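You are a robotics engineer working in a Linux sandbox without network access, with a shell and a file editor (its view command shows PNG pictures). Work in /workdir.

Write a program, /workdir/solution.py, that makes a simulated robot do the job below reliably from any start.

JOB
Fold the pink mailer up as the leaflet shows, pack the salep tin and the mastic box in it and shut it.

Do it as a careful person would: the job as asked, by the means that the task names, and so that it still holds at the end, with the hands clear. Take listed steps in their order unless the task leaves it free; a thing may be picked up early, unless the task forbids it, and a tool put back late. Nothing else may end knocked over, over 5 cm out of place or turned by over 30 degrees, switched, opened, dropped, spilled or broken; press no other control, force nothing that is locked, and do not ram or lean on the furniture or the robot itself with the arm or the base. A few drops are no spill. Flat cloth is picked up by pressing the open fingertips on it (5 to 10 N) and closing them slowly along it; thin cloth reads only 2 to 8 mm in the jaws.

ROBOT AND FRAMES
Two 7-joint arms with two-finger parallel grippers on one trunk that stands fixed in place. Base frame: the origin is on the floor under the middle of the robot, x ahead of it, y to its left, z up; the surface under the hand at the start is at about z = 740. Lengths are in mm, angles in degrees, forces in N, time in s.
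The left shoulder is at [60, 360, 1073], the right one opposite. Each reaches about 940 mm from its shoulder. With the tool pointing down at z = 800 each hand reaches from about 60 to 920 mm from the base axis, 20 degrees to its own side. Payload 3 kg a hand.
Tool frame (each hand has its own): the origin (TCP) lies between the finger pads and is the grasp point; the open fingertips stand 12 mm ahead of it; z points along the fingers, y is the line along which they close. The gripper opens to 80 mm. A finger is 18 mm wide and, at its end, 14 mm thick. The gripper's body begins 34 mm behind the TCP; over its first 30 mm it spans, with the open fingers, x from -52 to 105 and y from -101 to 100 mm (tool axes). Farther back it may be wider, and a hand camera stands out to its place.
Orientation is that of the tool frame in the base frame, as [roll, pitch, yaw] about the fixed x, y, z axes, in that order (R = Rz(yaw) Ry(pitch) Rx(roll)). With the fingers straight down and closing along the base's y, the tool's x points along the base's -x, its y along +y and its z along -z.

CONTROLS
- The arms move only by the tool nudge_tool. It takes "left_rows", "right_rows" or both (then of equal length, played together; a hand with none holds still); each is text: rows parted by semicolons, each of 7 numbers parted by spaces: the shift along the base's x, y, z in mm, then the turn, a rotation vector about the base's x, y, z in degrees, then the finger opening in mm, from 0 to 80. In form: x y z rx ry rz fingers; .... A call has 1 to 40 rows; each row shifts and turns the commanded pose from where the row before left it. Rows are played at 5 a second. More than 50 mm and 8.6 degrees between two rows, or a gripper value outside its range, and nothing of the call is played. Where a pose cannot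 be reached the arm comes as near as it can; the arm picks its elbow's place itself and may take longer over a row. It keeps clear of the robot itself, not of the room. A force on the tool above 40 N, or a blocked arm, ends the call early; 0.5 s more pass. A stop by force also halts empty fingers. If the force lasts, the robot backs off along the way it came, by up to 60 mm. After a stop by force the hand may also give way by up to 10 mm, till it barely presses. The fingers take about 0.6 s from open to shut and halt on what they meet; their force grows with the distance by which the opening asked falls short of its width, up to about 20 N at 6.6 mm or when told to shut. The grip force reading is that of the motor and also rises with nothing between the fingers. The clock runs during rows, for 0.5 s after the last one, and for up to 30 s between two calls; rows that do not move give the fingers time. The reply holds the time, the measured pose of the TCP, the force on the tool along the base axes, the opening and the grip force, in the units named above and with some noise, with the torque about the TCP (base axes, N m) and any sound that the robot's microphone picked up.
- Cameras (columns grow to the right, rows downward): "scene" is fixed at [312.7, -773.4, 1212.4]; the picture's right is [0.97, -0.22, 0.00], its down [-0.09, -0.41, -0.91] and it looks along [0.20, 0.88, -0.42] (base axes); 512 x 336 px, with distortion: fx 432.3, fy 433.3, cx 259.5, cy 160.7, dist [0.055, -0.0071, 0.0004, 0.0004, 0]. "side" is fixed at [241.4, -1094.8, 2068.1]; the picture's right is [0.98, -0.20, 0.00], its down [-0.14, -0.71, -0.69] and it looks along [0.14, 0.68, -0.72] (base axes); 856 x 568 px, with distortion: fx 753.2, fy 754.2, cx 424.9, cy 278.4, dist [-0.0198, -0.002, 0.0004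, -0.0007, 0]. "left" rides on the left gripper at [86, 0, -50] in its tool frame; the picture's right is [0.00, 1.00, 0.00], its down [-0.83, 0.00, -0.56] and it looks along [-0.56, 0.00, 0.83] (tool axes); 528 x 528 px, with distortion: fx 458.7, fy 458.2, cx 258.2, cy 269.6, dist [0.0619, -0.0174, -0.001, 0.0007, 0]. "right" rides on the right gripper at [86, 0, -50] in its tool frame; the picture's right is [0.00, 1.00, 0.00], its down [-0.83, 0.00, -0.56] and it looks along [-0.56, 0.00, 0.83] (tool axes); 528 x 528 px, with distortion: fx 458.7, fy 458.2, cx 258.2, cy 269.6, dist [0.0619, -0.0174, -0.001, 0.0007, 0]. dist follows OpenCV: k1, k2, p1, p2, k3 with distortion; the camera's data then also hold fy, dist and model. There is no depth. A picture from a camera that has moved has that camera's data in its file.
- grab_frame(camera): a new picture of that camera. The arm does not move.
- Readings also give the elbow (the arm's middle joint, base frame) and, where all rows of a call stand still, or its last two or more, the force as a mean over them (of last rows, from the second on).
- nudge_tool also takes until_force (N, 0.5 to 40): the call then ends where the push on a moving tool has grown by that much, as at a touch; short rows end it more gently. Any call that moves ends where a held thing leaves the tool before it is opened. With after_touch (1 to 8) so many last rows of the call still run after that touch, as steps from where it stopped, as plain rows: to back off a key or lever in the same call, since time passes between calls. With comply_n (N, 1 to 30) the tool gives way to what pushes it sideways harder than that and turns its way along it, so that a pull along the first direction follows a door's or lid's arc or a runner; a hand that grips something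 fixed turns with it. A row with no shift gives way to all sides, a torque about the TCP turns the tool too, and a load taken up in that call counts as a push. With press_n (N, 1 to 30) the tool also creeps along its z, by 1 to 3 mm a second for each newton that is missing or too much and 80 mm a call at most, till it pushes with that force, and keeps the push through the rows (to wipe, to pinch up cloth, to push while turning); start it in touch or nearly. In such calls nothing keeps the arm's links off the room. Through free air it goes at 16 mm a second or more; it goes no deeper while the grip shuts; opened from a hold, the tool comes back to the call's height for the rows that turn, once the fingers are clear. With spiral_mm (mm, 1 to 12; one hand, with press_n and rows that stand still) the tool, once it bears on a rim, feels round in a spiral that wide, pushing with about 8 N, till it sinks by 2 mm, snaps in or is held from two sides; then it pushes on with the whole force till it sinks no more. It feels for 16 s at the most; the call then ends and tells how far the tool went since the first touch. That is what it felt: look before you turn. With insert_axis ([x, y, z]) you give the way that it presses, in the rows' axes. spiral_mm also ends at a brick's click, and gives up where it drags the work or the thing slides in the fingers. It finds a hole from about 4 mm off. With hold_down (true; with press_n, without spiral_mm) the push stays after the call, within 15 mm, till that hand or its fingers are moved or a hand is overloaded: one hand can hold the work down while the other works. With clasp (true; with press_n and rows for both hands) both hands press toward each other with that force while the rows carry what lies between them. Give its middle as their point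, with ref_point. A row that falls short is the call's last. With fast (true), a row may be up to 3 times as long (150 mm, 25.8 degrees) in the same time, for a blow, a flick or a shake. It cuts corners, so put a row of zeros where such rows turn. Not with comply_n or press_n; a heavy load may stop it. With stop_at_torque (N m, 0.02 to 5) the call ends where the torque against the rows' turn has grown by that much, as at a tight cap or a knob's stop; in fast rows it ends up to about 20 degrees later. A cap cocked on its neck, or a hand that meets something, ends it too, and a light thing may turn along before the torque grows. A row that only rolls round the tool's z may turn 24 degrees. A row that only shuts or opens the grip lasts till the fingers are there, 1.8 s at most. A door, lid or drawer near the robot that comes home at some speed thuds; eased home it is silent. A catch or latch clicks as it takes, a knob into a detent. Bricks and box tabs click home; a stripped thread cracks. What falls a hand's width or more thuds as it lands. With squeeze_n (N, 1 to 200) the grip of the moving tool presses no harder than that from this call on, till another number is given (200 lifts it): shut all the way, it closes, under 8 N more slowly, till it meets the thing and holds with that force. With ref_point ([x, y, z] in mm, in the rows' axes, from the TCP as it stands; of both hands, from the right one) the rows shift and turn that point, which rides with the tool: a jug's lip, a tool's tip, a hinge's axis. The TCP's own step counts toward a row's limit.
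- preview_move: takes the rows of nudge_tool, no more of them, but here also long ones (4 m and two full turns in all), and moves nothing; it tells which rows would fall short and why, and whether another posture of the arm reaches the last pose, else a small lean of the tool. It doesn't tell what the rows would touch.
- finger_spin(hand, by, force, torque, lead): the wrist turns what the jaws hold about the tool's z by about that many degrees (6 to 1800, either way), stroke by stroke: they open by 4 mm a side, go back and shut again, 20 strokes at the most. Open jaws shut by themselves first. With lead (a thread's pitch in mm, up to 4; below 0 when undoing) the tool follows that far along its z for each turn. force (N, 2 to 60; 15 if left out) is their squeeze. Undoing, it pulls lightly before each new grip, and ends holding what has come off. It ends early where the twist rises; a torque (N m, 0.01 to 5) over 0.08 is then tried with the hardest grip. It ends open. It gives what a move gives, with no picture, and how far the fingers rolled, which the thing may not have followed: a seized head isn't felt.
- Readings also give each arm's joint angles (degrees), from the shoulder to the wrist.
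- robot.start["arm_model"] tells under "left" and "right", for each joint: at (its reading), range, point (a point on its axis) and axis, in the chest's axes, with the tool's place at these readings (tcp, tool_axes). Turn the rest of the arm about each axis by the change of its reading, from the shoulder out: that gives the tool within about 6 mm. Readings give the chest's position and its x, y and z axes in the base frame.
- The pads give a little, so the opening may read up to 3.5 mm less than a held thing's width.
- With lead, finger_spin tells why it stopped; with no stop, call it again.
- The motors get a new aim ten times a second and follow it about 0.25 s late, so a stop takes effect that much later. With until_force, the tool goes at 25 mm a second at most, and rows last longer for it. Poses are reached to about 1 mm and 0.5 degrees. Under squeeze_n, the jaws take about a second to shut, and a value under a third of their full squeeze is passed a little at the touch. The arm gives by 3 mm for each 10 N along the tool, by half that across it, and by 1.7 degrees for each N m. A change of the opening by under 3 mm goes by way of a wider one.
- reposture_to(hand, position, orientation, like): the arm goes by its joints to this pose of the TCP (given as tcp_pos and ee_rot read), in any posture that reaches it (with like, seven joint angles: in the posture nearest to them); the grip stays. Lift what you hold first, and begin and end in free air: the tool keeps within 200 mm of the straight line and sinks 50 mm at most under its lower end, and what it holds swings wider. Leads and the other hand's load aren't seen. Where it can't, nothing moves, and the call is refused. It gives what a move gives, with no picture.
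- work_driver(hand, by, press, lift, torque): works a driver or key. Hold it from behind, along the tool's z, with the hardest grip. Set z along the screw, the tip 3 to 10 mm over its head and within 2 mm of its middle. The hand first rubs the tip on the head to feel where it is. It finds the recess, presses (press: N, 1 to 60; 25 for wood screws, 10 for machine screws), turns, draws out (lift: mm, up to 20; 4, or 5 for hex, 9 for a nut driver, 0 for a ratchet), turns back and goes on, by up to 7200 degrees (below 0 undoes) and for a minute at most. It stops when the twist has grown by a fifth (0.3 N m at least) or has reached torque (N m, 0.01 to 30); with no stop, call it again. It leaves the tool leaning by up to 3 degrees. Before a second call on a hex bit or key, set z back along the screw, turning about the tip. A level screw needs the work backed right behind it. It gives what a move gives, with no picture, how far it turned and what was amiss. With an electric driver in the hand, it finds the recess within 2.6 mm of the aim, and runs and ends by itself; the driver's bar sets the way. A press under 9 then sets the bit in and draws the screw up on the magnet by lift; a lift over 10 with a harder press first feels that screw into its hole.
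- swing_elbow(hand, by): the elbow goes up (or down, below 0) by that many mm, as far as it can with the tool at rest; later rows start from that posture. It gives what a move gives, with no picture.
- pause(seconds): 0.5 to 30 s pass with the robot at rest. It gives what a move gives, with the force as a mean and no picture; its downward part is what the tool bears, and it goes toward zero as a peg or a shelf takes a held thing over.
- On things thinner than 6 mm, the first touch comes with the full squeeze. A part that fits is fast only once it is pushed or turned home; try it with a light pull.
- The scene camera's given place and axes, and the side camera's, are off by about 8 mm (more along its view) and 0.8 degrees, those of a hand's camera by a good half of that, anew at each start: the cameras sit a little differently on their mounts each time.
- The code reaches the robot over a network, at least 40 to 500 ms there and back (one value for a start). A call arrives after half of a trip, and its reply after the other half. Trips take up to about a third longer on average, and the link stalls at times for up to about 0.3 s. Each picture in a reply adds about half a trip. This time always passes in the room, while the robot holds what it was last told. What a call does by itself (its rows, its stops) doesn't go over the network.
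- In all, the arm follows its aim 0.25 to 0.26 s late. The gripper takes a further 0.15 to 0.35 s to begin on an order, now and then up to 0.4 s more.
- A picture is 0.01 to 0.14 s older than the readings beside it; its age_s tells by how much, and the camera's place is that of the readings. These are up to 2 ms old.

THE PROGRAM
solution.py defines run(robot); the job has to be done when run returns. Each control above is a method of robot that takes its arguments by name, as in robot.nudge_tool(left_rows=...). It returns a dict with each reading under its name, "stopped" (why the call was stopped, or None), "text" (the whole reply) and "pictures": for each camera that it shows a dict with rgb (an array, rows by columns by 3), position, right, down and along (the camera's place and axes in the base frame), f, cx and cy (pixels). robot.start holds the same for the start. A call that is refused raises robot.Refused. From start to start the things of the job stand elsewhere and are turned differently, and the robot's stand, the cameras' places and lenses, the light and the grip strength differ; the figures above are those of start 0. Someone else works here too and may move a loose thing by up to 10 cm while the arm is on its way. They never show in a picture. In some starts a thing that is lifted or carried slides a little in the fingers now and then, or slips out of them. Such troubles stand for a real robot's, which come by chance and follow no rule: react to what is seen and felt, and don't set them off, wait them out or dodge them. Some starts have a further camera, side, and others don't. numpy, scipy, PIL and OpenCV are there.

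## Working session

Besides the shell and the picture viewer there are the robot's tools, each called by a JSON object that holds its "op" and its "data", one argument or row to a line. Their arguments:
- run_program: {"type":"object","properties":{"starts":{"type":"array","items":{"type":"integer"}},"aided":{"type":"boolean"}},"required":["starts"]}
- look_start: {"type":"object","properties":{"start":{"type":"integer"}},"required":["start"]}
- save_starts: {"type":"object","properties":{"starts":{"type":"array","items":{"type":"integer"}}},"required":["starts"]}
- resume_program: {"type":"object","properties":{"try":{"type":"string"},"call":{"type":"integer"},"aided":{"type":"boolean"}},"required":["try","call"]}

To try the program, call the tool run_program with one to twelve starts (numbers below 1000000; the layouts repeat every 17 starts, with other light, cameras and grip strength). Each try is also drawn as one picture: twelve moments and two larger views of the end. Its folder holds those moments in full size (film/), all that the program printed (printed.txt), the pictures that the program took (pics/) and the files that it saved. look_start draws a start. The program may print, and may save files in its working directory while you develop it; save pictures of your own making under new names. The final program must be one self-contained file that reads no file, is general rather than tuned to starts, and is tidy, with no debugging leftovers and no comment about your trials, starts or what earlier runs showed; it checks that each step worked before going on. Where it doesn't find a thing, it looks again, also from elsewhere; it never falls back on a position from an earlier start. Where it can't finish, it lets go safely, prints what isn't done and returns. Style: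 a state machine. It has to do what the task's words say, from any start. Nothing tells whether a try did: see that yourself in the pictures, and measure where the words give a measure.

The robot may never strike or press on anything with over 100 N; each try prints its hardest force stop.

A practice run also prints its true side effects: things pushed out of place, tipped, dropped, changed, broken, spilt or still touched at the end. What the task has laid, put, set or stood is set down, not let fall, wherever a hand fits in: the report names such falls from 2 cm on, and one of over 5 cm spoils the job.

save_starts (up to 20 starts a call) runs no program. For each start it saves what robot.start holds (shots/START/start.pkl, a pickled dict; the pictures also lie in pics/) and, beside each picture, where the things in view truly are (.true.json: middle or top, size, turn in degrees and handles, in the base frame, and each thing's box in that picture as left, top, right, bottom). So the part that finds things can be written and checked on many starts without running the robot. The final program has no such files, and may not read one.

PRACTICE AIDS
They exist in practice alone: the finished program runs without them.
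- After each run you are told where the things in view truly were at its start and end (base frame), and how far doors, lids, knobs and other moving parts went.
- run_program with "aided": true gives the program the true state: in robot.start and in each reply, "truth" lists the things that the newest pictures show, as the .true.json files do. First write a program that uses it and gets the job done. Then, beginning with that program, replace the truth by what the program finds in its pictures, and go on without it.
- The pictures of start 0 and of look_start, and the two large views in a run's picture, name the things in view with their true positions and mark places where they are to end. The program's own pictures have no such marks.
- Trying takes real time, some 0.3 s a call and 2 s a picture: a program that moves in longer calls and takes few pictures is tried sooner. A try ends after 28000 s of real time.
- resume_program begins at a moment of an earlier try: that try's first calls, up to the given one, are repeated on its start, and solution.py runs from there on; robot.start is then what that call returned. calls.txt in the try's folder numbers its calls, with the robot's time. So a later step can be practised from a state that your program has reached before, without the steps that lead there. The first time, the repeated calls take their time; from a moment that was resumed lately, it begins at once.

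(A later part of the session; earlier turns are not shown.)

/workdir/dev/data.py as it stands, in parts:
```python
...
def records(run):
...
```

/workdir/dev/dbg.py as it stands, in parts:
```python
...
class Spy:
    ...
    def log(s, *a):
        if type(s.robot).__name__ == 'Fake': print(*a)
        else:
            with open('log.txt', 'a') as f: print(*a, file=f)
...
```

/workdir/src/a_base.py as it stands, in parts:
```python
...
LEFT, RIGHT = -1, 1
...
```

```bash
cd /workdir; grep -n -E "steer_lid|shut_lid|reopen|SETBACK" runs/057_start8/log.txt | head -3; grep -E "steer_lid|shut_lid|hold|bear|SETBACK|^EYES" runs/057_start8/log.txt | awk '/EYES get_ready/{c++} {print}' | tail -75 | sed -E 's/ ([lr][fb]e|[lr][oti]|F)=[-0-9]+//g; s/stopped in row ([0-9]+) \((.)[a-z ]*\): the held thing left.*/LEFT \1/' | cut -c1-175
```

```text
456:#415 steer_lid:1416 t=895 L[0.7 79.4 169.6] f[-0.0 0.3 -1.2] g79.7 | F=86 B=84 LID=-17 T=52 rfe=90 rbe=90 lt=87 ro=90 rt=82 ri=98 lw=88 rw=90 | m 542 59 741 y-92 t0 
457:#416 steer_lid:1418 t=899 L[1.9 -20.0 145.4] f[0.1 1.4 1.9] g79.7 | F=86 B=91 LID=37 T=53 rfe=90 rbe=90 lt=87 ro=90 rt=82 ri=98 lw=88 rw=90 | m 542 59 741 y-91 t0 
458:#417 steer_lid:1421 t=900 L[2.3 -12.7 142.6] f[-1.4 0.9 2.1] g72.6 | F=86 B=91 LID=34 T=60 rfe=90 rbe=90 lt=87 ro=90 rt=82 ri=98 lw=88 rw=90 | m 535 60 741 y-90 t0 stopped in row 3 (right hand): the force on the tool passed its limit at 40 N (the readings are from after the stop); the commanded pose is now the measured one
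EYES fold_tuck follow pink m True 641/705 1.4s d 0.9 -0.6 -0.2 |lt 90/87 li 96/92 rt 90/82
EYES pick follow salep  True 72/72 0.0s d -0.1 -0.5 -0.1 | in box [-355.4 -21.0 8.0] -29 tilt 0
EYES pick follow salep  True 72/72 0.0s d 0.8 -0.2 -0.1 | in box [-355.4 -21.0 8.0] -29 tilt 0
EYES stow follow pink m True 307/355 0.4s d 0.9 -0.5 -0.2 |lt 90/87 li 96/92 rt 90/82 rw 92/90
EYES stow follow salep  True 18/23 0.1s d 1.1 -0.8 -0.6 | in box [-16.0 5.1 75.0] -90 tilt 0
EYES leave follow pink m True 626/691 0.7s d 0.9 -0.5 0.1 |lt 90/87 li 96/92 rt 90/82
EYES trace follow salep  True 71/72 0.0s d -1.1 0.4 0.8 | in box [-34.2 7.5 11.0] -90 tilt 0
EYES pick follow mastic True 64/64 0.0s d -0.1 0.3 0.1 | in box [435.1 70.9 8.0] 92 tilt 0
EYES pick follow mastic True 64/64 0.0s d -0.3 0.6 0.1 | in box [435.1 70.9 8.0] 92 tilt 0
EYES stow follow pink m True 346/360 0.5s d 0.7 -0.2 0.1 |lt 90/87 rt 90/82
EYES stow follow mastic True 13/18 0.1s d -5.6 4.1 -0.1 | in box [20.3 2.8 68.0] 90 tilt 0
EYES leave follow pink m True 635/698 0.8s d 0.8 -0.4 -0.0 |lt 90/87 li 96/92 rt 89/82
EYES trace follow mastic True 64/64 0.0s d -0.0 0.8 0.3 | in box [20.9 10.1 11.0] 90 tilt 0
#405 hold_down:1103 t=877 R[101.5 -34.0 92.4] f[-0.7 0.3 0.6] g0.1 | B=84 LID=-17 T=51 rw=90 | m 542 59 741 y-92 t0 
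#406 hold:667 t=879 R[102.1 -31.0 70.7] f[-0.0 0.3 -0.2] g0.1 | B=84 LID=-17 rw=90 | m 542 59 741 y-92 t0 
#407 bear:662 t=881 R[102.0 -31.1 66.8] f[0.2 0.2 0.4] g0.1 | B=84 LID=-17 rw=90 | m 542 59 741 y-92 t0 
#408 bear:662 t=883 R[101.1 -30.7 66.5] f[1.5 -3.6 9.7] g0.1 | B=84 LID=-17 rw=90 | m 542 59 741 y-92 t0 
#409 bear:662 t=884 R[100.6 -30.7 66.4] f[0.6 -1.7 11.9] g0.1 | B=84 LID=-17 rw=90 | m 542 59 741 y-92 t0 
#410 bear:662 t=886 R[100.5 -30.8 66.4] f[1.1 -0.7 12.5] g0.1 | B=84 LID=-17 rw=90 | m 542 59 741 y-92 t0 
EYES get_ready follow pink m True 291/303 0.7s d 0.7 0.1 0.2 |lt 90/87 li 96/92 rt 89/82
#415 steer_lid:1416 t=895 L[0.7 79.4 169.6] f[-0.0 0.3 -1.2] g79.7 | B=84 LID=-17 T=52 lw=88 rw=90 | m 542 59 741 y-92 t0 
#416 steer_lid:1418 t=899 L[1.9 -20.0 145.4] f[0.1 1.4 1.9] g79.7 | B=91 LID=37 T=53 lw=88 rw=90 | m 542 59 741 y-91 t0 
#417 steer_lid:1421 t=900 L[2.3 -12.7 142.6] f[-1.4 0.9 2.1] g72.6 | B=91 LID=34 T=60 lw=88 rw=90 | m 535 60 741 y-90 t0 stopped in row 3 (right hand): the force on the tool p
#418 bear:662 t=902 R[100.1 -26.9 66.2] f[3.4 -3.7 9.7] g0.2 | B=91 LID=34 T=61 lw=88 rw=90 | m 535 60 741 y-90 t0 
#419 bear:662 t=904 R[100.1 -26.9 66.1] f[0.9 0.4 12.5] g0.2 | B=91 LID=34 T=61 lw=88 rw=90 | m 535 60 741 y-90 t0 
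#420 steer_lid:1421 t=905 L[2.0 -15.4 136.4] f[-0.1 0.6 1.8] g72.5 | B=91 LID=36 T=70 lw=88 rw=89 | m 535 60 741 y-90 t0 
#421 steer_lid:1421 t=906 L[1.7 -16.3 130.3] f[-0.2 0.5 1.1] g68.5 | B=91 LID=38 T=80 lw=88 rw=89 | m 535 60 741 y-90 t0 
#422 steer_lid:1421 t=908 L[2.1 -11.1 126.6] f[0.3 14.6 2.4] g75.2 | B=91 LID=30 T=86 lw=88 rw=89 | m 533 61 741 y-89 t0 
#423 steer_lid:1421 t=909 L[2.1 -2.3 124.7] f[-5.7 1.7 10.7] g64.1 | B=91 LID=25 T=104 lw=88 rw=89 | m 527 62 741 y-88 t0 
#424 steer_lid:1421 t=911 L[2.2 -2.0 122.6] f[-8.1 -4.2 16.1] g61.1 | B=91 LID=26 T=108 lw=88 rw=89 | m 528 62 741 y-88 t0 
#425 steer_lid:1421 t=912 L[2.6 4.4 121.2] f[-7.9 -3.0 21.5] g60.5 | B=84 LID=34 T=109 lw=88 rw=89 | m 528 62 741 y-88 t0 
#426 steer_lid:1423 t=914 L[2.0 -4.8 109.7] f[-8.1 -10.2 29.4] g60.6 | B=84 LID=45 T=109 lw=88 rw=89 | m 528 61 742 y-88 t0 
#427 steer_lid:1423 t=916 L[2.0 -3.1 112.8] f[-0.6 0.7 5.7] g57.8 | B=84 LID=42 T=112 lw=88 rw=89 | m 528 61 741 y-88 t0 stopped in row 4 (left hand): the force on the tool pa
SETBACK a hand met something in its way
EYES recover follow pink m True 645/680 1.6s d 0.6 -0.6 -0.0 |lt 90/87 li 96/93 rt 90/82
#439 hold_down:1103 t=938 R[100.5 -32.6 97.1] f[-0.1 -0.4 -0.7] g0.2 | B=91 LID=18 T=62 lw=88 rw=89 | m 529 66 741 y-89 t0 
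#440 hold:667 t=940 R[98.8 -32.4 71.8] f[-0.7 0.1 0.4] g0.2 | B=91 LID=18 T=62 lw=88 rw=89 | m 529 66 741 y-89 t0 
#441 bear:662 t=942 R[97.8 -31.9 69.2] f[0.4 -1.4 3.7] g0.2 | B=91 LID=18 T=62 lw=88 rw=89 | m 529 66 741 y-89 t0 
#442 bear:662 t=944 R[96.9 -31.8 69.0] f[1.1 -3.9 11.3] g0.2 | B=91 LID=18 T=62 lw=88 rw=89 | m 529 66 741 y-89 t0 
#443 bear:662 t=945 R[97.0 -31.8 69.0] f[1.3 -1.2 14.6] g0.2 | B=91 LID=18 T=62 lw=88 rw=89 | m 529 66 741 y-89 t0 
EYES get_ready follow pink m True 269/289 0.6s d 0.4 -0.6 -0.0 |lt 90/87 li 96/93 rt 90/82
EYES reopen_lid follow pink m True 277/288 0.8s d 0.6 -0.3 -0.0 |lt 90/87 li 96/93 rt 90/82
#457 steer_lid:1416 t=979 L[-5.8 81.1 179.7] f[-3.3 11.3 19.1] g80.0 | B=91 LID=-38 T=110 lw=86 rw=89 | m 537 65 741 y-95 t0 
#458 steer_lid:1418 t=982 L[-4.4 37.6 198.4] f[1.2 0.8 5.9] g80.2 | B=91 LID=-12 T=76 lw=86 rw=89 | m 537 65 741 y-95 t0 stopped in row 10 (left hand): the force on the tool p
SETBACK a hand met something in its way
EYES recover follow pink m True 707/736 1.9s d 0.2 -0.4 -0.1 |lt 90/87 li 96/93 rt 90/82
#470 hold_down:1103 t=1004 R[98.4 -30.1 91.5] f[-0.4 -0.0 -0.2] g0.1 | B=91 LID=-12 T=62 lw=86 rw=89 | m 546 64 741 y-92 t0 
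#471 hold:667 t=1007 R[98.5 -30.0 70.7] f[-0.2 -0.0 0.0] g0.1 | B=91 LID=-12 T=62 lw=86 rw=89 | m 546 64 741 y-92 t0 
#472 bear:662 t=1008 R[97.9 -31.5 68.8] f[0.6 -1.1 4.6] g0.1 | B=91 LID=-12 T=62 lw=86 rw=89 | m 546 64 741 y-92 t0 
#473 bear:662 t=1010 R[97.5 -31.4 68.5] f[1.2 -3.1 13.9] g0.1 | B=91 LID=-12 T=62 lw=86 rw=89 | m 546 64 741 y-92 t0 
#474 bear:662 t=1012 R[97.9 -31.4 68.5] f[1.4 -1.3 14.1] g0.1 | B=91 LID=-12 T=62 lw=86 rw=89 | m 546 64 741 y-92 t0 
EYES get_ready follow pink m True 318/327 0.4s d 0.1 -0.0 -0.0 |li 96/93 rt 90/82
#479 steer_lid:1416 t=1021 L[-1.5 59.6 175.2] f[-0.4 -0.3 0.1] g79.9 | B=91 LID=-12 T=62 lw=86 rw=89 | m 546 64 741 y-92 t0 
#480 steer_lid:1418 t=1025 L[-0.7 -24.1 143.0] f[0.7 2.8 1.4] g79.9 | B=91 LID=42 T=62 lw=87 rw=89 | m 546 64 741 y-92 t0 
#481 steer_lid:1421 t=1027 L[0.4 -19.4 130.6] f[-0.5 -0.1 2.5] g71.8 | B=91 LID=41 T=67 lw=88 rw=89 | m 543 66 741 y-90 t0 
#482 steer_lid:1421 t=1028 L[1.0 -20.0 126.2] f[-1.2 0.9 1.1] g69.1 | B=91 LID=42 T=76 lw=88 rw=89 | m 543 66 741 y-90 t0 
#483 steer_lid:1421 t=1030 L[0.4 -18.9 121.2] f[0.6 -0.8 2.1] g65.3 | B=91 LID=43 T=87 lw=88 rw=89 | m 543 66 741 y-90 t0 
#484 steer_lid:1421 t=1032 L[0.4 -16.1 116.1] f[-1.3 -0.4 1.6] g62.1 | B=91 LID=44 T=98 lw=88 rw=89 | m 543 66 741 y-90 t0 
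#485 steer_lid:1421 t=1034 L[0.7 -13.9 112.8] f[-0.4 -0.2 1.6] g59.1 | B=91 LID=45 T=107 lw=88 rw=89 | m 543 66 741 y-90 t0 
#486 steer_lid:1421 t=1035 L[0.7 -9.8 108.6] f[1.3 -2.5 2.8] g55.8 | B=91 LID=46 T=117 lw=88 rw=89 | m 543 66 741 y-90 t0 
#487 steer_lid:1423 t=1037 L[0.8 -16.6 94.3] f[-0.9 -0.5 4.7] g55.9 | B=91 LID=56 T=118 lw=88 rw=89 | m 543 66 741 y-90 t0 
#488 steer_lid:1423 t=1039 L[1.0 -18.5 90.0] f[-1.2 -3.0 6.6] g55.6 | B=91 LID=63 T=117 lw=88 rw=89 | m 543 66 741 y-90 t0 
#489 steer_lid:1423 t=1041 L[1.1 -21.0 88.1] f[0.6 -1.3 8.1] g56.9 | B=91 LID=69 T=112 lw=88 rw=89 | m 543 66 741 y-90 t0 
#490 steer_lid:1424 t=1044 L[0.2 -39.8 95.0] f[0.3 2.2 1.3] g55.4 | LID=81 T=96 lw=89 rw=89 | m 539 68 741 y-88 t0 
#491 shut_lid:1436 t=1046 L[-0.0 -42.2 89.5] f[2.2 1.0 2.6] g55.2 | LID=84 T=94 lw=89 rw=89 | m 539 68 741 y-88 t0 
#492 shut_lid:1436 t=1048 L[0.1 -42.5 87.0] f[0.6 -0.6 1.9] g55.2 | LID=86 T=93 lw=89 rw=89 | m 539 68 741 y-88 t0 
#493 shut_lid:1436 t=1049 L[-0.4 -42.7 83.4] f[1.7 0.9 0.7] g55.4 | LID=90 T=90 lw=89 rw=89 | m 539 68 741 y-88 t0 
#494 shut_lid:1436 t=1051 L[-0.1 -42.8 81.6] f[-0.1 -0.6 3.0] g55.1 | LID=91 T=88 lw=89 rw=89 | m 539 68 741 y-88 t0 
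#495 shut_lid:1436 t=1052 L[-0.3 -42.5 80.3] f[-1.3 -2.5 9.0] g54.3 | LID=91 T=88 lw=89 rw=89 | m 539 68 741 y-88 t0 
#496 shut_lid:1436 t=1054 L[-0.3 -42.5 79.8] f[0.3 -2.3 12.5] g54.4 | LID=91 T=88 lw=89 rw=89 | m 539 68 741 y-88 t0 
#497 shut_lid:1439 t=1062  | LID=91 T=88 lw=89 rw=89 | m 539 68 741 y-88 t0 
#498 shut_lid:1440 t=1065 L[-0.3 -43.2 99.6] f[0.3 0.1 -0.4] g55.3 | LID=91 T=88 lw=89 rw=89 | m 539 68 741 y-88 t0 
#499 shut_lid:1441 t=1066 L[0.8 -43.4 159.5] f[0.7 0.1 0.3] g55.3 | B=91 LID=91 T=88 lw=89 rw=89 | m 539 68 741 y-88 t0 
#501 shut_lid:1443 t=1076  | LID=91 T=88 lw=89 rw=89 | m 539 68 741 y-88 t0 
EYES shut_lid follow pink m True 525/549 1.4s d 0.1 -0.5 -0.1 |lt 90/86 li 96/93 rt 90/82
```

```bash
cd /workdir; awk '$1>=409 && $1<=428' runs/057_start8/q.txt; echo; awk '$1>=478 && $1<=492' runs/057_start8/q.txt; grep -n "passed its limit" runs/057_start*/log.txt | sed -E 's/ [A-Za-z]+=[-0-9]+//g' | cut -c1-190
```

```text
409 -4.4 -3.1 7.9 138.5 0.9 44.6 -87.3 79.7 28.5 26.6 3.9 127.9 84.6 29.4 -111.0 0.1
410 -4.4 -3.1 7.9 138.5 0.9 44.6 -87.3 79.7 28.5 26.6 4.0 127.9 85.0 29.3 -111.3 0.1
411 -4.4 -3.1 7.9 138.5 0.9 44.6 -87.3 79.7 28.5 26.6 4.0 127.9 85.0 29.3 -111.3 0.1
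412 1.2 -1.9 13.6 130.4 0.8 51.5 -75.9 79.7 28.5 26.6 4.0 127.9 85.0 29.3 -111.3 0.1
414 -3.8 -2.7 7.6 138.0 0.9 44.7 -87.0 79.7 28.5 26.6 4.0 127.9 85.0 29.3 -111.3 0.1
415 11.9 43.7 18.2 77.9 -0.5 85.3 -63.6 79.7 28.5 26.6 4.0 127.9 85.0 29.3 -111.3 0.1
416 10.6 28.9 20.9 107.2 2.5 68.4 -62.1 79.7 28.4 26.6 4.0 127.9 85.0 29.2 -111.3 0.1
417 10.8 27.4 20.8 109.9 1.8 64.1 -61.8 72.6 28.3 26.6 4.1 127.9 84.9 29.6 -111.2 0.2
418 10.8 27.4 20.8 109.8 1.8 64.2 -61.8 72.6 28.2 26.7 4.1 127.8 85.0 29.6 -111.3 0.2
419 10.8 27.4 20.8 109.8 1.9 64.2 -61.8 72.6 28.1 26.7 4.2 127.9 85.5 29.6 -111.9 0.2
420 11.7 24.6 20.3 115.5 -0.3 55.7 -60.0 72.5 28.1 26.7 4.2 127.9 85.5 29.6 -111.8 0.2
421 12.9 22.6 19.6 120.2 -2.9 47.8 -57.7 68.5 28.1 26.7 4.2 127.9 85.5 29.6 -111.8 0.2
422 14.4 21.1 18.2 123.9 -6.5 40.2 -54.1 75.2 28.1 26.7 4.2 127.9 85.5 29.7 -111.9 0.3
423 16.0 20.2 16.5 126.7 -10.3 34.0 -50.9 64.1 28.1 26.7 4.2 128.0 85.3 29.7 -111.7 0.9
424 16.9 20.0 15.4 128.0 -12.5 30.7 -49.2 61.1 28.1 26.7 4.2 128.0 85.4 29.7 -111.7 1.0
425 17.5 20.5 14.5 127.6 -14.1 29.5 -48.2 60.5 28.1 26.8 4.2 127.9 85.4 29.7 -111.8 0.9
426 27.9 19.7 3.5 133.2 -30.5 16.9 -31.7 60.6 28.1 26.8 4.2 127.9 85.4 29.6 -111.8 0.7
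427 28.2 19.2 3.1 133.4 -31.0 16.6 -31.0 57.8 28.0 26.7 4.2 127.9 85.2 29.8 -111.7 0.6
428 28.3 19.3 3.1 133.4 -31.2 16.5 -30.8 57.7 28.0 26.8 4.2 127.9 85.3 29.7 -111.8 0.3

478 11.4 -3.0 -8.1 138.6 -0.2 45.5 -86.9 79.9 19.9 27.6 13.8 127.1 81.0 24.9 -108.9 0.1
479 24.5 39.0 0.6 82.5 10.8 85.5 -70.2 79.9 19.9 27.6 13.8 127.1 80.9 24.9 -108.9 0.1
480 28.3 27.6 0.4 106.9 12.4 70.5 -70.0 79.9 19.9 27.6 13.8 127.1 80.9 24.9 -108.9 0.1
481 30.7 23.1 -0.2 116.6 9.4 53.9 -68.0 71.8 19.9 27.7 13.7 127.0 80.8 25.0 -108.7 0.1
482 32.0 21.7 -0.7 120.4 7.3 47.1 -66.0 69.1 19.9 27.7 13.7 127.0 80.8 25.1 -108.7 0.1
483 33.1 20.8 -1.3 123.5 5.4 40.8 -64.5 65.3 19.9 27.7 13.7 127.0 80.7 25.1 -108.7 0.1
484 34.1 20.9 -2.0 125.2 3.6 36.3 -62.7 62.1 19.9 27.7 13.7 127.0 80.8 25.1 -108.7 0.1
485 34.9 20.9 -2.7 126.5 2.0 32.7 -61.2 59.1 19.9 27.7 13.7 127.0 80.8 25.0 -108.7 0.1
486 34.9 21.7 -2.9 126.3 1.6 31.3 -61.0 55.8 19.9 27.7 13.7 127.0 80.7 25.0 -108.7 0.1
487 41.6 21.9 -8.9 132.9 -7.2 16.5 -51.6 55.9 19.9 27.7 13.7 127.0 80.7 25.0 -108.7 0.1
488 40.0 22.4 -7.1 132.1 -5.5 18.2 -53.1 55.6 19.9 27.7 13.7 127.0 80.8 25.0 -108.7 0.1
489 35.5 22.9 -2.7 129.4 -0.5 24.9 -58.5 56.9 19.9 27.7 13.7 127.0 80.7 25.0 -108.7 0.1
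490 6.6 29.3 25.1 117.2 -2.4 54.4 -59.5 55.4 19.9 27.8 13.7 127.0 80.7 25.1 -108.7 0.1
491 7.7 27.4 24.4 121.3 -4.5 47.6 -57.6 55.2 19.9 27.8 13.7 127.0 80.7 25.1 -108.6 0.1
492 7.8 27.8 24.3 121.1 -4.6 47.5 -57.5 55.2 19.9 27.8 13.7 127.0 80.7 25.1 -108.6 0.1
runs/057_start0/log.txt:86:#76 push_over:1022 L[-0.6 -119.1 26.1] f[-0.1 0.9 0.9] g30.5 | | m 541 63 741 y-175 t0 stopped in row 4 (right hand): the force on the tool passed its limit at 40 
runs/057_start0/log.txt:467:#426 steer_lid:1423 R[-2.8 -9.2 114.3] f[4.1 0.1 9.7] g57.8 | | m 476 -58 741 y-88 t0 stopped in row 6 (right hand): the force on the tool passed its limit at 41 
runs/057_start0/log.txt:502:#457 steer_lid:1418 R[2.9 -20.9 166.1] f[-1.2 2.0 2.1] g79.6 | | m 482 -54 742 y-70 t0 stopped in row 18 (right hand): the force on the tool passed its limit at 4
runs/057_start0/log.txt:526:#478 steer_lid:1418 R[1.7 39.1 197.7] f[-2.1 0.1 3.3] g79.5 | | m 482 -55 741 y-70 t0 stopped in row 11 (right hand): the force on the tool passed its limit at 46
runs/057_start0/log.txt:562:#511 steer_lid:1424 R[-7.2 -14.2 108.3] f[2.3 -1.3 7.3] g54.3 | | m 474 -66 742 y-77 t0 stopped in row 9 (left hand): the force on the tool passed its limit at 40
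runs/057_start12/log.txt:510:#466 steer_lid:1424 R[-4.7 -9.2 110.6] f[0.7 0.3 6.9] g56.1 | | m 495 -65 741 y-92 t0 stopped in row 7 (right hand): the force on the tool passed its limit at 40
runs/057_start6/log.txt:511:#464 bear:662 L[-99.9 -27.7 67.4] f[-0.1 0.5 0.5] g14.0 | | m 497 -65 741 y-92 t0 stopped in row 3 (left hand): the force on the tool passed its limit at 40 N (th
runs/057_start8/log.txt:458:#417 steer_lid:1421 L[2.3 -12.7 142.6] f[-1.4 0.9 2.1] g72.6 | | m 535 60 741 y-90 t0 stopped in row 3 (right hand): the force on the tool passed its limit at 40 
runs/057_start8/log.txt:468:#427 steer_lid:1423 L[2.0 -3.1 112.8] f[-0.6 0.7 5.7] g57.8 | | m 528 61 741 y-88 t0 stopped in row 4 (left hand): the force on the tool passed its limit at 41 N 
runs/057_start8/log.txt:503:#458 steer_lid:1418 L[-4.4 37.6 198.4] f[1.2 0.8 5.9] g80.2 | | m 537 65 741 y-95 t0 stopped in row 10 (left hand): the force on the tool passed its limit at 44 N
runs/057_start9/log.txt:89:#75 bear:662 L[9.2 29.7 18.1] f[0.7 -0.6 0.8] g80.1 |  | m 538 -55 741 y-3 t0 stopped in row 3 (left hand): the force on the tool passed its limit at 40 N (the rea
runs/057_start9/log.txt:453:#415 roll_in:1236 L[-81.7 -4.0 62.2] f[-1.1 1.6 3.2] g41.4 | | m 499 44 741 y-95 t0 stopped in row 6 (left hand): the force on the tool passed its limit at 43 N (
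```

```bash
cd /workdir; cat > st.sh <<'EOF'
#!/bin/bash
# st.sh RUN REGEX: log lines of some steps, without the angles in $X
grep -E "$2" runs/$1/log.txt | sed -E "s/ (${X:-[lr][fb]e|[lr][oti]|F|[lr]w})=[-0-9]+//g; s/stopped in row ([0-9]+) \((.)[a-z ]*\): the held thing left.*/LEFT \1/; s/stopped in row ([0-9]+) \((.)[a-z ]*\): the force on the tool passed its limit at ([0-9]+).*/FORCE \2 row \1 \3N/; s/ t=[0-9]+//; s/:[0-9]+ / /; s/ 741 / /; s/ t0//" | cut -c1-${W:-150}
EOF
chmod +x st.sh; ./st.sh 057_start12 "^#[0-9]+ (steer_lid|reopen_lid)|SETBACK"; echo; ./st.sh 057_start4 "^#[0-9]+ (steer_lid)"; echo;  ./st.sh 057_start13 "^#[0-9]+ (steer_lid)"
```

```text
SETBACK the look afterwards does not show it done
#450 steer_lid R[-1.2 79.6 165.7] f[0.5 -0.0 -0.3] g80.3 | B=84 LID=-18 T=57 | m 504 -60 y-90 
#451 steer_lid R[0.1 -22.4 143.5] f[-1.5 1.1 2.7] g80.2 | B=91 LID=40 T=56 | m 504 -60 y-90 
#452 steer_lid R[-0.5 -17.9 133.8] f[0.3 0.7 2.5] g73.2 | B=91 LID=39 T=66 | m 501 -62 y-91 
#453 steer_lid R[-1.3 -18.3 128.2] f[-0.2 -0.0 1.6] g69.0 | B=91 LID=40 T=77 | m 500 -62 y-92 
#454 steer_lid R[-1.7 -17.3 123.3] f[-1.2 -0.6 1.6] g65.3 | B=91 LID=41 T=89 | m 500 -62 y-92 
#455 steer_lid R[-0.4 -5.8 120.0] f[4.6 6.0 3.7] g64.2 | B=91 LID=31 T=108 | m 495 -63 742 y-94 
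#456 steer_lid R[-2.9 -6.0 115.0] f[0.1 -1.1 2.6] g57.3 | B=91 LID=37 T=117 | m 495 -64 y-94 LEFT 3
#461 steer_lid R[-2.9 -6.8 115.3] f[0.7 1.5 0.9] g58.7 | B=91 LID=37 T=116 | m 495 -64 742 y-94 
#462 steer_lid R[-3.8 -4.0 111.3] f[-1.1 -0.3 2.4] g54.9 | B=91 LID=38 T=124 | m 495 -64 y-94 
#463 steer_lid R[-4.7 -11.6 96.3] f[-0.3 -3.8 6.2] g54.7 | B=91 LID=51 T=125 | m 495 -64 y-94 
#464 steer_lid R[-4.0 -12.9 90.6] f[-0.5 -0.8 6.8] g54.7 | B=91 LID=59 T=126 | m 495 -64 y-94 
#465 steer_lid R[-4.3 -14.6 89.9] f[-1.0 2.0 11.2] g56.2 | B=91 LID=63 T=124 | m 495 -64 y-94 
#466 steer_lid R[-4.7 -9.2 110.6] f[0.7 0.3 6.9] g56.1 | B=91 LID=51 T=113 | m 495 -65 y-92 FORCE r row 7 40N
SETBACK a hand met something in its way
#488 reopen_lid R[135.5 -31.2 121.9] f[0.6 -0.2 0.7] g0.0 | | m 499 -64 y-91 
#489 reopen_lid R[70.3 -32.8 120.4] f[1.4 -2.2 2.1] g0.0 | LID=35 T=74 | m 499 -64 y-91 
#490 reopen_lid R[76.4 114.4 143.0] f[1.2 -0.5 1.4] g0.0 | B=84 LID=-45 T=72 | m 504 -64 y-88 
#491 reopen_lid R[76.4 114.4 142.9] f[0.8 -0.5 1.5] g0.0 | B=84 LID=-45 T=72 | m 504 -64 y-88 
#492 reopen_lid R[141.0 20.1 165.8] f[0.5 0.7 -1.1] g0.0 | B=84 | m 504 -64 y-88 
#497 steer_lid R[-0.7 67.6 170.6] f[-0.2 -0.3 0.7] g79.7 | B=84 LID=-9 T=72 | m 504 -64 y-88 
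#498 steer_lid R[-1.5 -24.7 140.8] f[1.1 1.5 1.2] g79.8 | B=91 LID=43 T=72 | m 504 -64 y-88 
#499 steer_lid R[-2.0 -19.9 124.1] f[-0.4 -0.3 2.1] g72.8 | B=91 LID=43 T=74 | m 503 -65 y-88 
#500 steer_lid R[-1.4 -18.8 120.6] f[0.4 -0.0 2.2] g68.9 | B=91 LID=43 T=84 | m 503 -65 y-89 
#501 steer_lid R[-1.1 -17.9 117.2] f[-1.2 -1.1 1.7] g64.7 | B=91 LID=45 T=91 | m 502 -65 y-89 
#502 steer_lid R[-1.6 -16.1 113.4] f[0.9 -0.9 1.2] g62.0 | B=91 LID=46 T=100 | m 502 -65 y-89 
#503 steer_lid R[-2.3 -12.6 111.0] f[-0.4 -0.2 1.4] g58.2 | B=91 LID=45 T=110 | m 502 -65 y-89 
#504 steer_lid R[-2.0 -10.1 108.4] f[0.8 -1.4 2.6] g54.5 | B=91 LID=46 T=117 | m 501 -65 y-89 
#505 steer_lid R[-1.6 -17.9 93.7] f[-1.9 1.9 3.4] g54.8 | B=91 LID=58 T=117 | m 501 -65 y-89 
#506 steer_lid R[-1.3 -21.3 86.9] f[-1.4 -2.8 5.7] g54.9 | B=91 LID=68 T=115 | m 501 -65 y-89 
#507 steer_lid R[-1.2 -23.2 85.3] f[0.3 0.5 8.7] g55.9 | B=91 LID=73 T=110 | m 501 -65 y-89 
#508 steer_lid R[-0.2 -39.7 92.6] f[-0.5 -0.8 -0.2] g54.4 | LID=84 T=94 | m 496 -68 y-92 

#481 steer_lid L[-1.7 83.3 164.6] f[0.6 -0.3 0.3] g80.2 | B=84 LID=-21 T=59 | m 508 56 y-85 
#482 steer_lid L[-0.6 -23.1 144.4] f[-0.9 1.1 0.3] g80.2 | B=91 LID=40 T=56 | m 508 56 y-85 
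#483 steer_lid L[0.5 -20.2 133.8] f[0.3 0.1 1.5] g72.1 | B=91 LID=40 T=65 | m 506 57 y-84 
#484 steer_lid L[1.0 -19.5 129.2] f[-0.1 1.8 0.9] g70.1 | B=91 LID=39 T=78 | m 505 58 y-84 
#485 steer_lid L[1.5 -19.2 124.9] f[-0.6 -1.5 2.9] g66.1 | B=91 LID=41 T=85 | m 505 58 y-83 
#486 steer_lid L[0.7 -16.8 119.4] f[0.4 -1.2 1.9] g61.8 | B=91 LID=41 T=98 | m 505 58 y-83 
#487 steer_lid L[0.9 -13.7 115.1] f[2.0 -1.7 2.1] g58.4 | B=91 LID=42 T=107 | m 505 58 y-83 
#488 steer_lid L[1.0 -9.2 110.7] f[-1.5 -1.9 2.3] g55.9 | B=91 LID=43 T=117 | m 505 58 y-83 
#489 steer_lid L[1.6 -13.9 96.7] f[-0.6 1.6 3.9] g55.3 | B=91 LID=52 T=121 | m 504 58 y-83 
#490 steer_lid L[1.4 -18.4 95.2] f[-0.2 -0.6 1.0] g58.7 | B=91 LID=56 T=114 | m 507 58 y-84 LEFT 4
#494 steer_lid L[2.3 -18.2 88.5] f[-0.2 -0.8 6.2] g55.7 | B=91 LID=64 T=119 | m 504 59 y-82 
#495 steer_lid L[2.0 -20.6 87.6] f[-0.4 1.3 8.5] g57.7 | B=91 LID=69 T=114 | m 504 59 y-82 
#496 steer_lid L[1.5 -39.1 95.5] f[0.3 1.4 0.8] g55.1 | LID=80 T=97 | m 500 61 y-79 

#413 steer_lid R[4.3 80.5 166.9] f[-0.6 0.1 0.7] g79.8 | B=84 LID=-19 T=55 | m 512 -58 y-92 
#414 steer_lid R[2.6 -20.8 144.9] f[-0.0 1.0 1.9] g79.8 | B=91 LID=38 T=55 | m 511 -59 y-92 
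#415 steer_lid R[1.1 -18.5 134.4] f[-0.0 0.7 0.3] g72.8 | B=91 LID=39 T=66 | m 509 -60 y-93 
#416 steer_lid R[1.1 -18.5 129.8] f[0.1 -0.7 1.9] g68.4 | B=91 LID=39 T=77 | m 509 -60 y-93 
#417 steer_lid R[1.4 -17.8 124.8] f[0.1 0.0 2.7] g65.8 | B=91 LID=40 T=88 | m 509 -60 y-93 
#418 steer_lid R[0.5 -15.2 119.3] f[-1.1 1.5 2.2] g61.0 | B=91 LID=40 T=100 | m 509 -60 y-93 
#419 steer_lid R[1.5 -11.5 115.6] f[-0.3 -0.7 3.4] g57.7 | B=91 LID=40 T=110 | m 509 -60 y-93 
#420 steer_lid R[1.2 -6.6 112.1] f[0.5 -0.2 1.3] g54.7 | B=91 LID=40 T=119 | m 509 -60 y-93 
#421 steer_lid R[1.6 -13.5 96.0] f[1.3 0.6 2.6] g54.7 | B=91 LID=53 T=122 | m 509 -60 y-93 
#422 steer_lid R[1.8 -16.9 89.4] f[1.5 0.3 4.9] g56.5 | B=91 LID=62 T=119 | m 509 -60 y-93 
#423 steer_lid R[1.8 -19.2 88.2] f[-0.8 2.2 5.6] g57.2 | B=91 LID=68 T=115 | m 509 -60 y-93 
#424 steer_lid R[2.3 -36.6 96.1] f[0.9 2.7 2.3] g55.2 | LID=79 T=97 | m 505 -62 y-96 
```

```bash
cd /workdir; awk '/^#44[4-9] |^#45[0-8] /' runs/057_start8/log.txt > /tmp/x.txt; sed -E "s/ ([lr][fb]e|[lr][oti]|F|[lr]w)=[-0-9]+//g" /tmp/x.txt | cut -c1-170; FROM=42 TH=0 python3 dev/v7.py 057_start8 43; python3 - <<'EOF'
import sys; sys.path.insert(0,'/workdir/dev')
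from data import *
R=records('057_start8')
for i in (42,43,44,45): print(i,R[i]['step'],{k:round(v) for k,v in R[i]['angles'].items() if k in ('back','lid','tuck')},R[i]['loose'])
EOF
```

```text
#444 look:772 t=947 L[-265.6 14.7 229.8] f[0.8 -0.0 -0.3] g79.7 | B=91 LID=18 T=62 | m 529 66 741 y-89 t0 
#445 views_from:747 t=948 L[-170.6 11.2 267.9] f[-0.1 -1.0 0.3] g79.7 | B=91 LID=18 T=62 | m 529 66 741 y-89 t0 
#446 view:744 t=0  | B=91 LID=18 T=62 | m 529 66 741 y-89 t0 left
#447 settle:692 t=950 L[-263.3 16.2 229.5] f[-0.7 0.0 0.7] g79.7 | B=91 LID=18 T=62 | m 529 66 741 y-89 t0 
#448 reopen_lid:1388 t=953 L[-133.9 -15.5 148.8] f[0.3 0.1 0.0] g0.0 | LID=18 | m 529 66 741 y-89 t0 
#449 reopen_lid:1389 t=955 L[-68.8 -16.6 149.4] f[0.1 0.6 0.8] g0.0 | LID=18 T=62 | m 529 66 741 y-89 t0 
#450 reopen_lid:1390 t=964 L[-73.6 122.7 151.6] f[0.6 0.4 6.0] g0.0 | B=84 LID=-38 T=48 | m 532 66 741 y-91 t0 
#451 reopen_lid:1390 t=965 L[-73.7 122.7 151.6] f[0.1 0.2 4.2] g0.0 | B=84 LID=-38 T=48 | m 532 66 741 y-91 t0 
#452 reopen_lid:1391 t=968 L[-140.6 24.8 172.8] f[0.1 0.5 -1.8] g0.0 | B=84 | m 532 66 741 y-91 t0 
#453 look:772 t=972 L[-263.9 5.0 230.1] f[0.5 -0.5 0.4] g0.0 | B=84 LID=-17 | m 532 66 741 y-91 t0 
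#454 views_from:747 t=973 L[-170.1 4.0 267.3] f[0.2 0.5 0.5] g80.0 | B=84 LID=-17 | m 532 66 741 y-91 t0 
#455 view:744 t=0  | B=84 LID=-17 | m 532 66 741 y-91 t0 left
#456 settle:692 t=976 L[-264.1 2.8 228.0] f[0.4 0.9 0.3] g80.0 | B=84 LID=-17 | m 532 66 741 y-91 t0 
#457 steer_lid:1416 t=979 L[-5.8 81.1 179.7] f[-3.3 11.3 19.1] g80.0 | B=91 LID=-38 T=110 | m 537 65 741 y-95 t0 
#458 steer_lid:1418 t=982 L[-4.4 37.6 198.4] f[1.2 0.8 5.9] g80.2 | B=91 LID=-12 T=76 | m 537 65 741 y-95 t0 stopped in row 10 (left hand): the force on the tool passed i
43 reopen_lid  l  True  277/288  96% 0.9s d  0.6 -0.3 -0.0 |F 86/86 B 84/84 LID -17/-17 rfe 90/90 rbe 89/90 lt 90/87 li 96/93 ro 90/90 rt 90/82 ri 96/98 lw 87/86 rw 92/89
42 get_ready {'back': 91, 'lid': 18, 'tuck': 62} {}
43 reopen_lid {'back': 91, 'lid': 17, 'tuck': 64} {'back': 84, 'lid': -12, 'tuck': np.float64(63.96286170323312)}
44 recover {'back': 84, 'lid': -17, 'tuck': 49} {'back': 90, 'lid': 91, 'tuck': 88}
45 get_ready {'back': 90, 'lid': -10, 'tuck': 63} {}
```

View /workdir/pics/m.png

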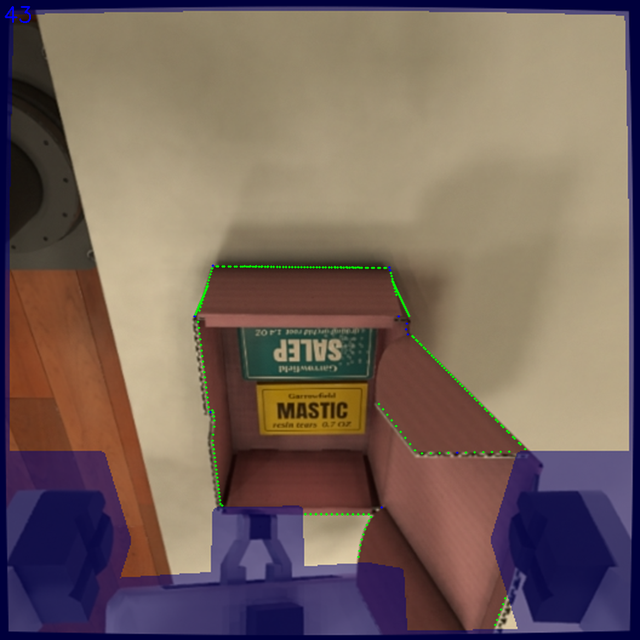

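```bash
cd /workdir; X='[lr][fb]e|[lr][oti]|F' ./st.sh 057_start0 "^#[0-9]+ (fold_wing)|SETBACK" | head -20; echo; X='[lr][fb]e|[lr][oti]|F' ./st.sh 057_start4 "^#[0-9]+ (fold_wing)"; echo;  X='[lr][fb]e|[lr]w|F|B|LID|T' W=190 ./st.sh 057_start9 "^#[0-9]+ (latch|roll_in|prop_up|retreat)|SETBACK" | tail -48
```

```text
#300 fold_wing R[130.3 103.7 99.0] f[0.5 0.2 0.1] g35.8 | | m 496 -60 y-91 
#301 fold_wing R[73.9 59.0 109.7] f[2.6 0.8 0.5] g35.8 | rw=121 | m 493 -61 748 y-92 t4 
#302 fold_wing R[63.6 58.2 108.6] f[1.3 -1.4 -0.1] g36.2 | B=87 LID=-3 rw=137 | m 495 -61 745 y-92 t3 
#303 fold_wing R[63.5 56.6 108.6] f[1.0 -0.1 0.3] g16.0 | B=87 rw=152 | m 496 -61 744 y-91 t2 
#304 fold_wing R[64.1 56.0 108.7] f[0.8 -1.4 -0.5] g36.2 | B=87 rw=138 | m 496 -61 743 y-91 t1 
#305 fold_wing R[143.9 53.7 104.1] f[-0.3 -0.0 -0.2] g36.1 | rw=89 | m 496 -61 742 y-91 
#326 fold_wing L[-127.2 108.1 100.1] f[0.5 -0.8 0.5] g36.2 | LID=-1 rw=89 | m 496 -61 y-91 
#327 fold_wing L[-81.2 71.9 112.1] f[-18.3 7.1 6.3] g34.5 | LID=20 lw=34 rw=89 | m 490 -60 750 y-88 t6 
#328 fold_wing L[-79.1 68.9 113.6] f[-23.5 10.3 7.2] g33.7 | LID=21 lw=37 rw=89 | m 494 -62 751 y-90 t6 
#329 fold_wing L[-82.0 60.0 112.8] f[-19.1 8.2 5.8] g12.9 | LID=20 lw=42 rw=89 | m 498 -64 750 y-93 t6 
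#330 fold_wing L[-79.6 68.2 113.5] f[-23.1 9.7 8.4] g33.4 | LID=23 lw=43 rw=90 | m 494 -62 751 y-91 t7 
#331 fold_wing L[-129.3 86.3 106.9] f[1.2 -0.4 0.4] g35.7 | lw=23 rw=89 | m 483 -55 y-84 
SETBACK a hand met something in its way
SETBACK a hand met something in its way
SETBACK a hand met something in its way
SETBACK the look afterwards does not show it done

#312 fold_wing L[-127.8 105.4 99.4] f[-0.7 -0.9 -0.3] g36.3 | | m 499 61 y-89 
#313 fold_wing L[-73.8 58.0 108.5] f[-3.0 -0.4 -0.1] g36.3 | LID=1 lw=121 | m 497 63 748 y-88 t4 
#314 fold_wing L[-63.4 56.9 109.1] f[-0.7 -1.3 0.0] g36.2 | B=88 LID=-3 lw=137 | m 499 63 746 y-89 t3 
#315 fold_wing L[-66.7 53.8 108.6] f[-1.1 -0.3 -0.1] g14.9 | B=88 lw=153 | m 501 61 744 y-91 t2 LEFT 2
#318 fold_wing L[-66.1 53.1 109.4] f[-0.9 -0.7 1.1] g15.8 | lw=153 | m 502 62 743 y-91 t1 
#319 fold_wing L[-65.3 52.3 109.1] f[-0.3 0.2 0.1] g36.0 | B=88 lw=137 | m 502 62 742 y-91 t1 
#320 fold_wing L[-145.2 49.3 104.1] f[-0.6 0.2 -0.2] g35.9 | lw=90 | m 502 62 742 y-91 
#340 fold_wing R[125.7 103.7 99.2] f[0.6 0.4 0.4] g36.4 | lw=90 | m 502 61 y-91 
#341 fold_wing R[74.1 54.0 108.7] f[3.0 -0.1 -0.5] g36.4 | LID=1 lw=90 rw=122 | m 502 60 748 y-91 t4 
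#342 fold_wing R[63.2 51.9 108.9] f[1.1 -0.9 -0.2] g36.6 | LID=-3 lw=90 rw=137 | m 504 60 746 y-90 t3 
#343 fold_wing R[65.2 48.5 109.3] f[1.4 1.2 0.0] g15.6 | lw=90 rw=155 | m 506 61 743 y-89 t1 
#344 fold_wing R[65.6 47.9 109.4] f[0.4 -1.1 -0.9] g36.1 | lw=90 rw=139 | m 506 61 742 y-88 t1 
#345 fold_wing R[145.9 44.1 104.6] f[-1.1 -0.3 0.5] g35.9 | lw=90 rw=89 | m 506 61 742 y-88 

#336 retreat L[-168.1 9.1 341.0] f[-0.0 -0.5 0.0] g79.8 | lt=52 li=66 ro=90 rt=86 ri=93 | m 501 72 y-89 
#339 retreat R[170.9 2.6 270.8] f[-0.3 0.3 -0.8] g80.0 | lo=52 lt=52 li=66 ro=90 rt=86 ri=93 | m 501 72 y-89 
#340 retreat R[171.4 3.8 340.2] f[0.1 0.1 -0.3] g80.0 | lo=52 lt=52 li=66 ro=90 rt=86 ri=93 | m 501 72 y-89 
#357 prop_up L[-141.9 -6.9 60.3] f[0.4 1.0 -0.4] g59.6 | lo=52 lt=51 li=66 ro=90 rt=86 ri=93 | m 501 72 y-89 
#358 prop_up L[-74.2 -6.1 83.2] f[-2.9 -0.3 -0.7] g59.7 | lo=90 lt=51 li=66 ro=90 rt=86 ri=93 | m 501 72 742 y-89 
#359 prop_up L[-67.5 -3.7 61.3] f[-2.0 0.3 0.4] g50.2 | lo=90 lt=51 li=66 ro=90 rt=86 ri=93 | m 501 72 y-89 
#361 roll_in L[-93.0 -6.1 39.6] f[1.0 -0.2 -0.2] g43.8 | lo=58 lt=27 li=92 rt=86 | m 504 53 745 y-89 
#362 roll_in L[-95.2 -5.3 36.3] f[2.6 1.0 10.0] g34.2 | lo=63 lt=-32 li=145 ro=90 rt=86 | m 498 53 744 y-93 t2 
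#363 latch L[-94.7 -5.1 36.6] f[-2.0 -3.2 11.6] g32.4 | lo=64 lt=-25 li=140 ro=90 rt=86 | m 502 53 742 y-91 
#364 latch L[-94.7 -6.4 36.1] f[3.6 -0.9 12.6] g32.4 | lo=65 lt=-26 li=140 ro=90 rt=86 | m 504 57 742 y-91 
#365 latch L[-99.4 -6.6 35.6] f[-1.3 -1.1 5.4] g32.4 | lo=65 lt=-31 li=144 ro=90 rt=86 | m 500 56 761 y-94 t11 
#366 latch L[-100.2 -6.5 34.8] f[0.0 0.9 3.0] g34.5 | lo=63 lt=-10 li=126 ro=90 rt=86 | m 499 55 759 y-94 t10 
#367 latch L[-96.1 -5.4 36.4] f[-2.3 -2.2 14.6] g34.9 | lo=64 lt=-8 li=125 ro=90 rt=86 | m 503 59 y-91 
#368 latch L[-94.3 -6.2 36.9] f[0.0 -1.2 16.4] g33.1 | lo=66 lt=-28 li=142 ro=90 rt=86 | m 504 60 742 y-91 
#369 latch L[-100.3 -6.6 35.6] f[-0.4 -0.3 3.5] g32.5 | lo=66 lt=-34 li=147 ro=90 rt=86 | m 499 55 763 y-94 t13 
#370 latch L[-100.1 -6.4 34.6] f[0.8 0.3 2.7] g34.6 | lo=64 lt=-12 li=128 ro=90 rt=86 | m 499 55 761 y-94 t12 
#371 latch L[-95.1 -4.8 36.4] f[1.5 -2.6 13.6] g34.9 | lo=65 lt=-10 li=126 ro=90 rt=86 | m 502 59 y-91 
#372 latch L[-94.9 -6.0 37.0] f[3.2 -4.1 15.9] g33.1 | lo=67 lt=-26 li=140 ro=90 rt=86 | m 503 59 y-91 
#373 latch L[-100.1 -5.9 35.7] f[-0.8 0.4 4.4] g33.2 | lo=66 lt=-31 li=144 ro=90 rt=86 | m 498 56 763 y-94 t14 
#374 latch L[-99.7 -6.3 34.5] f[0.5 0.6 0.8] g34.8 | lo=64 lt=-10 li=127 ro=90 rt=86 | m 497 55 761 y-95 t12 
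#375 latch L[-94.5 -5.6 36.2] f[1.8 -3.9 13.5] g34.9 | lo=65 lt=-8 li=125 ro=90 rt=86 | m 502 59 y-92 
#376 latch L[-100.1 -5.4 33.2] f[-0.7 0.1 -0.3] g34.2 | lo=53 lt=-3 li=122 ro=90 rt=86 | m 497 55 743 y-94 t1 
#377 latch L[-100.2 -5.3 32.4] f[0.4 0.2 0.3] g34.2 | lo=53 lt=-2 li=121 ro=90 rt=86 | m 497 55 742 y-94 t1 
#378 latch L[-100.1 -4.8 31.6] f[-0.6 -1.3 8.0] g34.2 | lo=53 lt=-2 li=121 ro=90 rt=86 | m 497 55 742 y-94 
#379 latch L[-100.3 -4.8 31.5] f[-1.3 0.9 14.8] g34.4 | lo=53 lt=-2 li=121 ro=90 rt=86 | m 497 55 742 y-94 
#380 latch L[-100.5 -4.8 31.3] f[-0.8 -0.1 21.5] g34.4 | lo=53 lt=-2 li=121 ro=90 rt=86 | m 497 55 742 y-94 
#381 latch L[-100.8 -4.7 31.3] f[-0.1 -1.9 29.4] g34.4 | lo=53 lt=-2 li=121 ro=90 rt=86 | m 497 55 742 y-94 t1 
#382 latch L[-100.9 -5.1 31.7] f[0.1 0.3 0.7] g70.2 | lo=51 lt=8 li=112 ro=90 rt=86 | m 498 55 y-94 
#383 latch L[-100.9 -5.7 108.7] f[0.2 0.6 0.0] g70.2 | lo=50 lt=6 li=86 rt=86 | m 498 55 y-94 
SETBACK the look afterwards does not show it done
#388 retreat L[-186.4 0.2 270.2] f[0.4 -1.3 0.4] g79.8 | lo=50 lt=6 li=86 ro=90 rt=86 ri=93 | m 498 55 y-94 
#389 retreat L[-186.4 0.5 339.0] f[0.6 0.9 0.5] g79.8 | lt=6 li=86 ro=90 rt=86 ri=93 | m 498 55 y-94 
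#392 retreat R[152.6 25.1 271.0] f[0.1 -0.7 0.1] g79.6 | lo=50 lt=6 li=86 ro=90 rt=86 ri=93 | m 498 55 y-94 
#393 retreat R[152.7 24.8 341.6] f[-0.0 0.4 0.3] g79.6 | lo=50 lt=6 li=86 ro=90 rt=86 | m 498 55 y-94 
#411 prop_up L[-143.5 -5.3 59.5] f[-0.3 0.3 0.2] g60.2 | lo=50 lt=6 li=86 ro=90 rt=86 ri=93 | m 498 55 y-94 
#412 prop_up L[-74.5 -5.4 84.0] f[-1.5 -0.7 -0.2] g60.0 | lo=90 lt=6 li=86 ro=90 rt=86 ri=93 | m 498 55 742 y-94 
#413 prop_up L[-68.2 -2.7 61.4] f[-1.7 1.4 -0.4] g50.3 | lo=90 lt=12 li=96 ro=90 rt=86 ri=93 | m 498 55 742 y-94 
#415 roll_in L[-81.7 -4.0 62.2] f[-1.1 1.6 3.2] g41.4 | lo=79 li=119 ro=90 rt=86 | m 499 44 y-95 FORCE l row 6 43N
SETBACK a hand met something in its way
#416 retreat L[-86.1 -4.9 59.3] f[0.6 0.1 1.3] g54.6 | lo=66 lt=-7 li=124 ro=90 rt=86 | m 499 38 743 y-95 t1 
#417 retreat L[-75.5 -4.5 126.8] f[0.2 -0.4 0.1] g49.1 | lo=68 lt=-45 li=155 ro=90 rt=86 | m 490 58 800 y-95 t9 
#420 retreat R[-9.8 512.0 132.8] f[0.1 -0.9 0.3] g29.8 | lo=68 lt=-46 li=156 rt=86 ri=94 | m 478 343 891 y176 t23 
#421 retreat R[-9.1 542.8 192.8] f[0.1 0.0 -0.6] g29.8 | lo=68 lt=-46 li=156 rt=86 ri=94 | m 478 343 891 y176 t23 
SETBACK the mailer cannot be made out
#433 retreat L[4.3 64.9 329.8] f[-0.7 0.2 -0.2] g80.1 | lt=-5 li=94 ro=90 rt=86 ri=94 | m 520 287 y172 
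#434 retreat L[3.1 65.0 400.0] f[0.6 -0.0 -0.5] g80.1 | lt=-5 li=94 ro=90 rt=86 ri=94 | m 520 287 y172 
#436 retreat R[-43.7 401.9 330.1] f[0.4 0.3 0.2] g80.2 | lt=-5 li=94 rt=86 ri=94 | m 520 287 y172 
#437 retreat R[-43.3 402.1 400.9] f[0.0 -1.0 -0.1] g80.2 | lt=-5 li=94 rt=86 ri=94 | m 520 287 y172 
```

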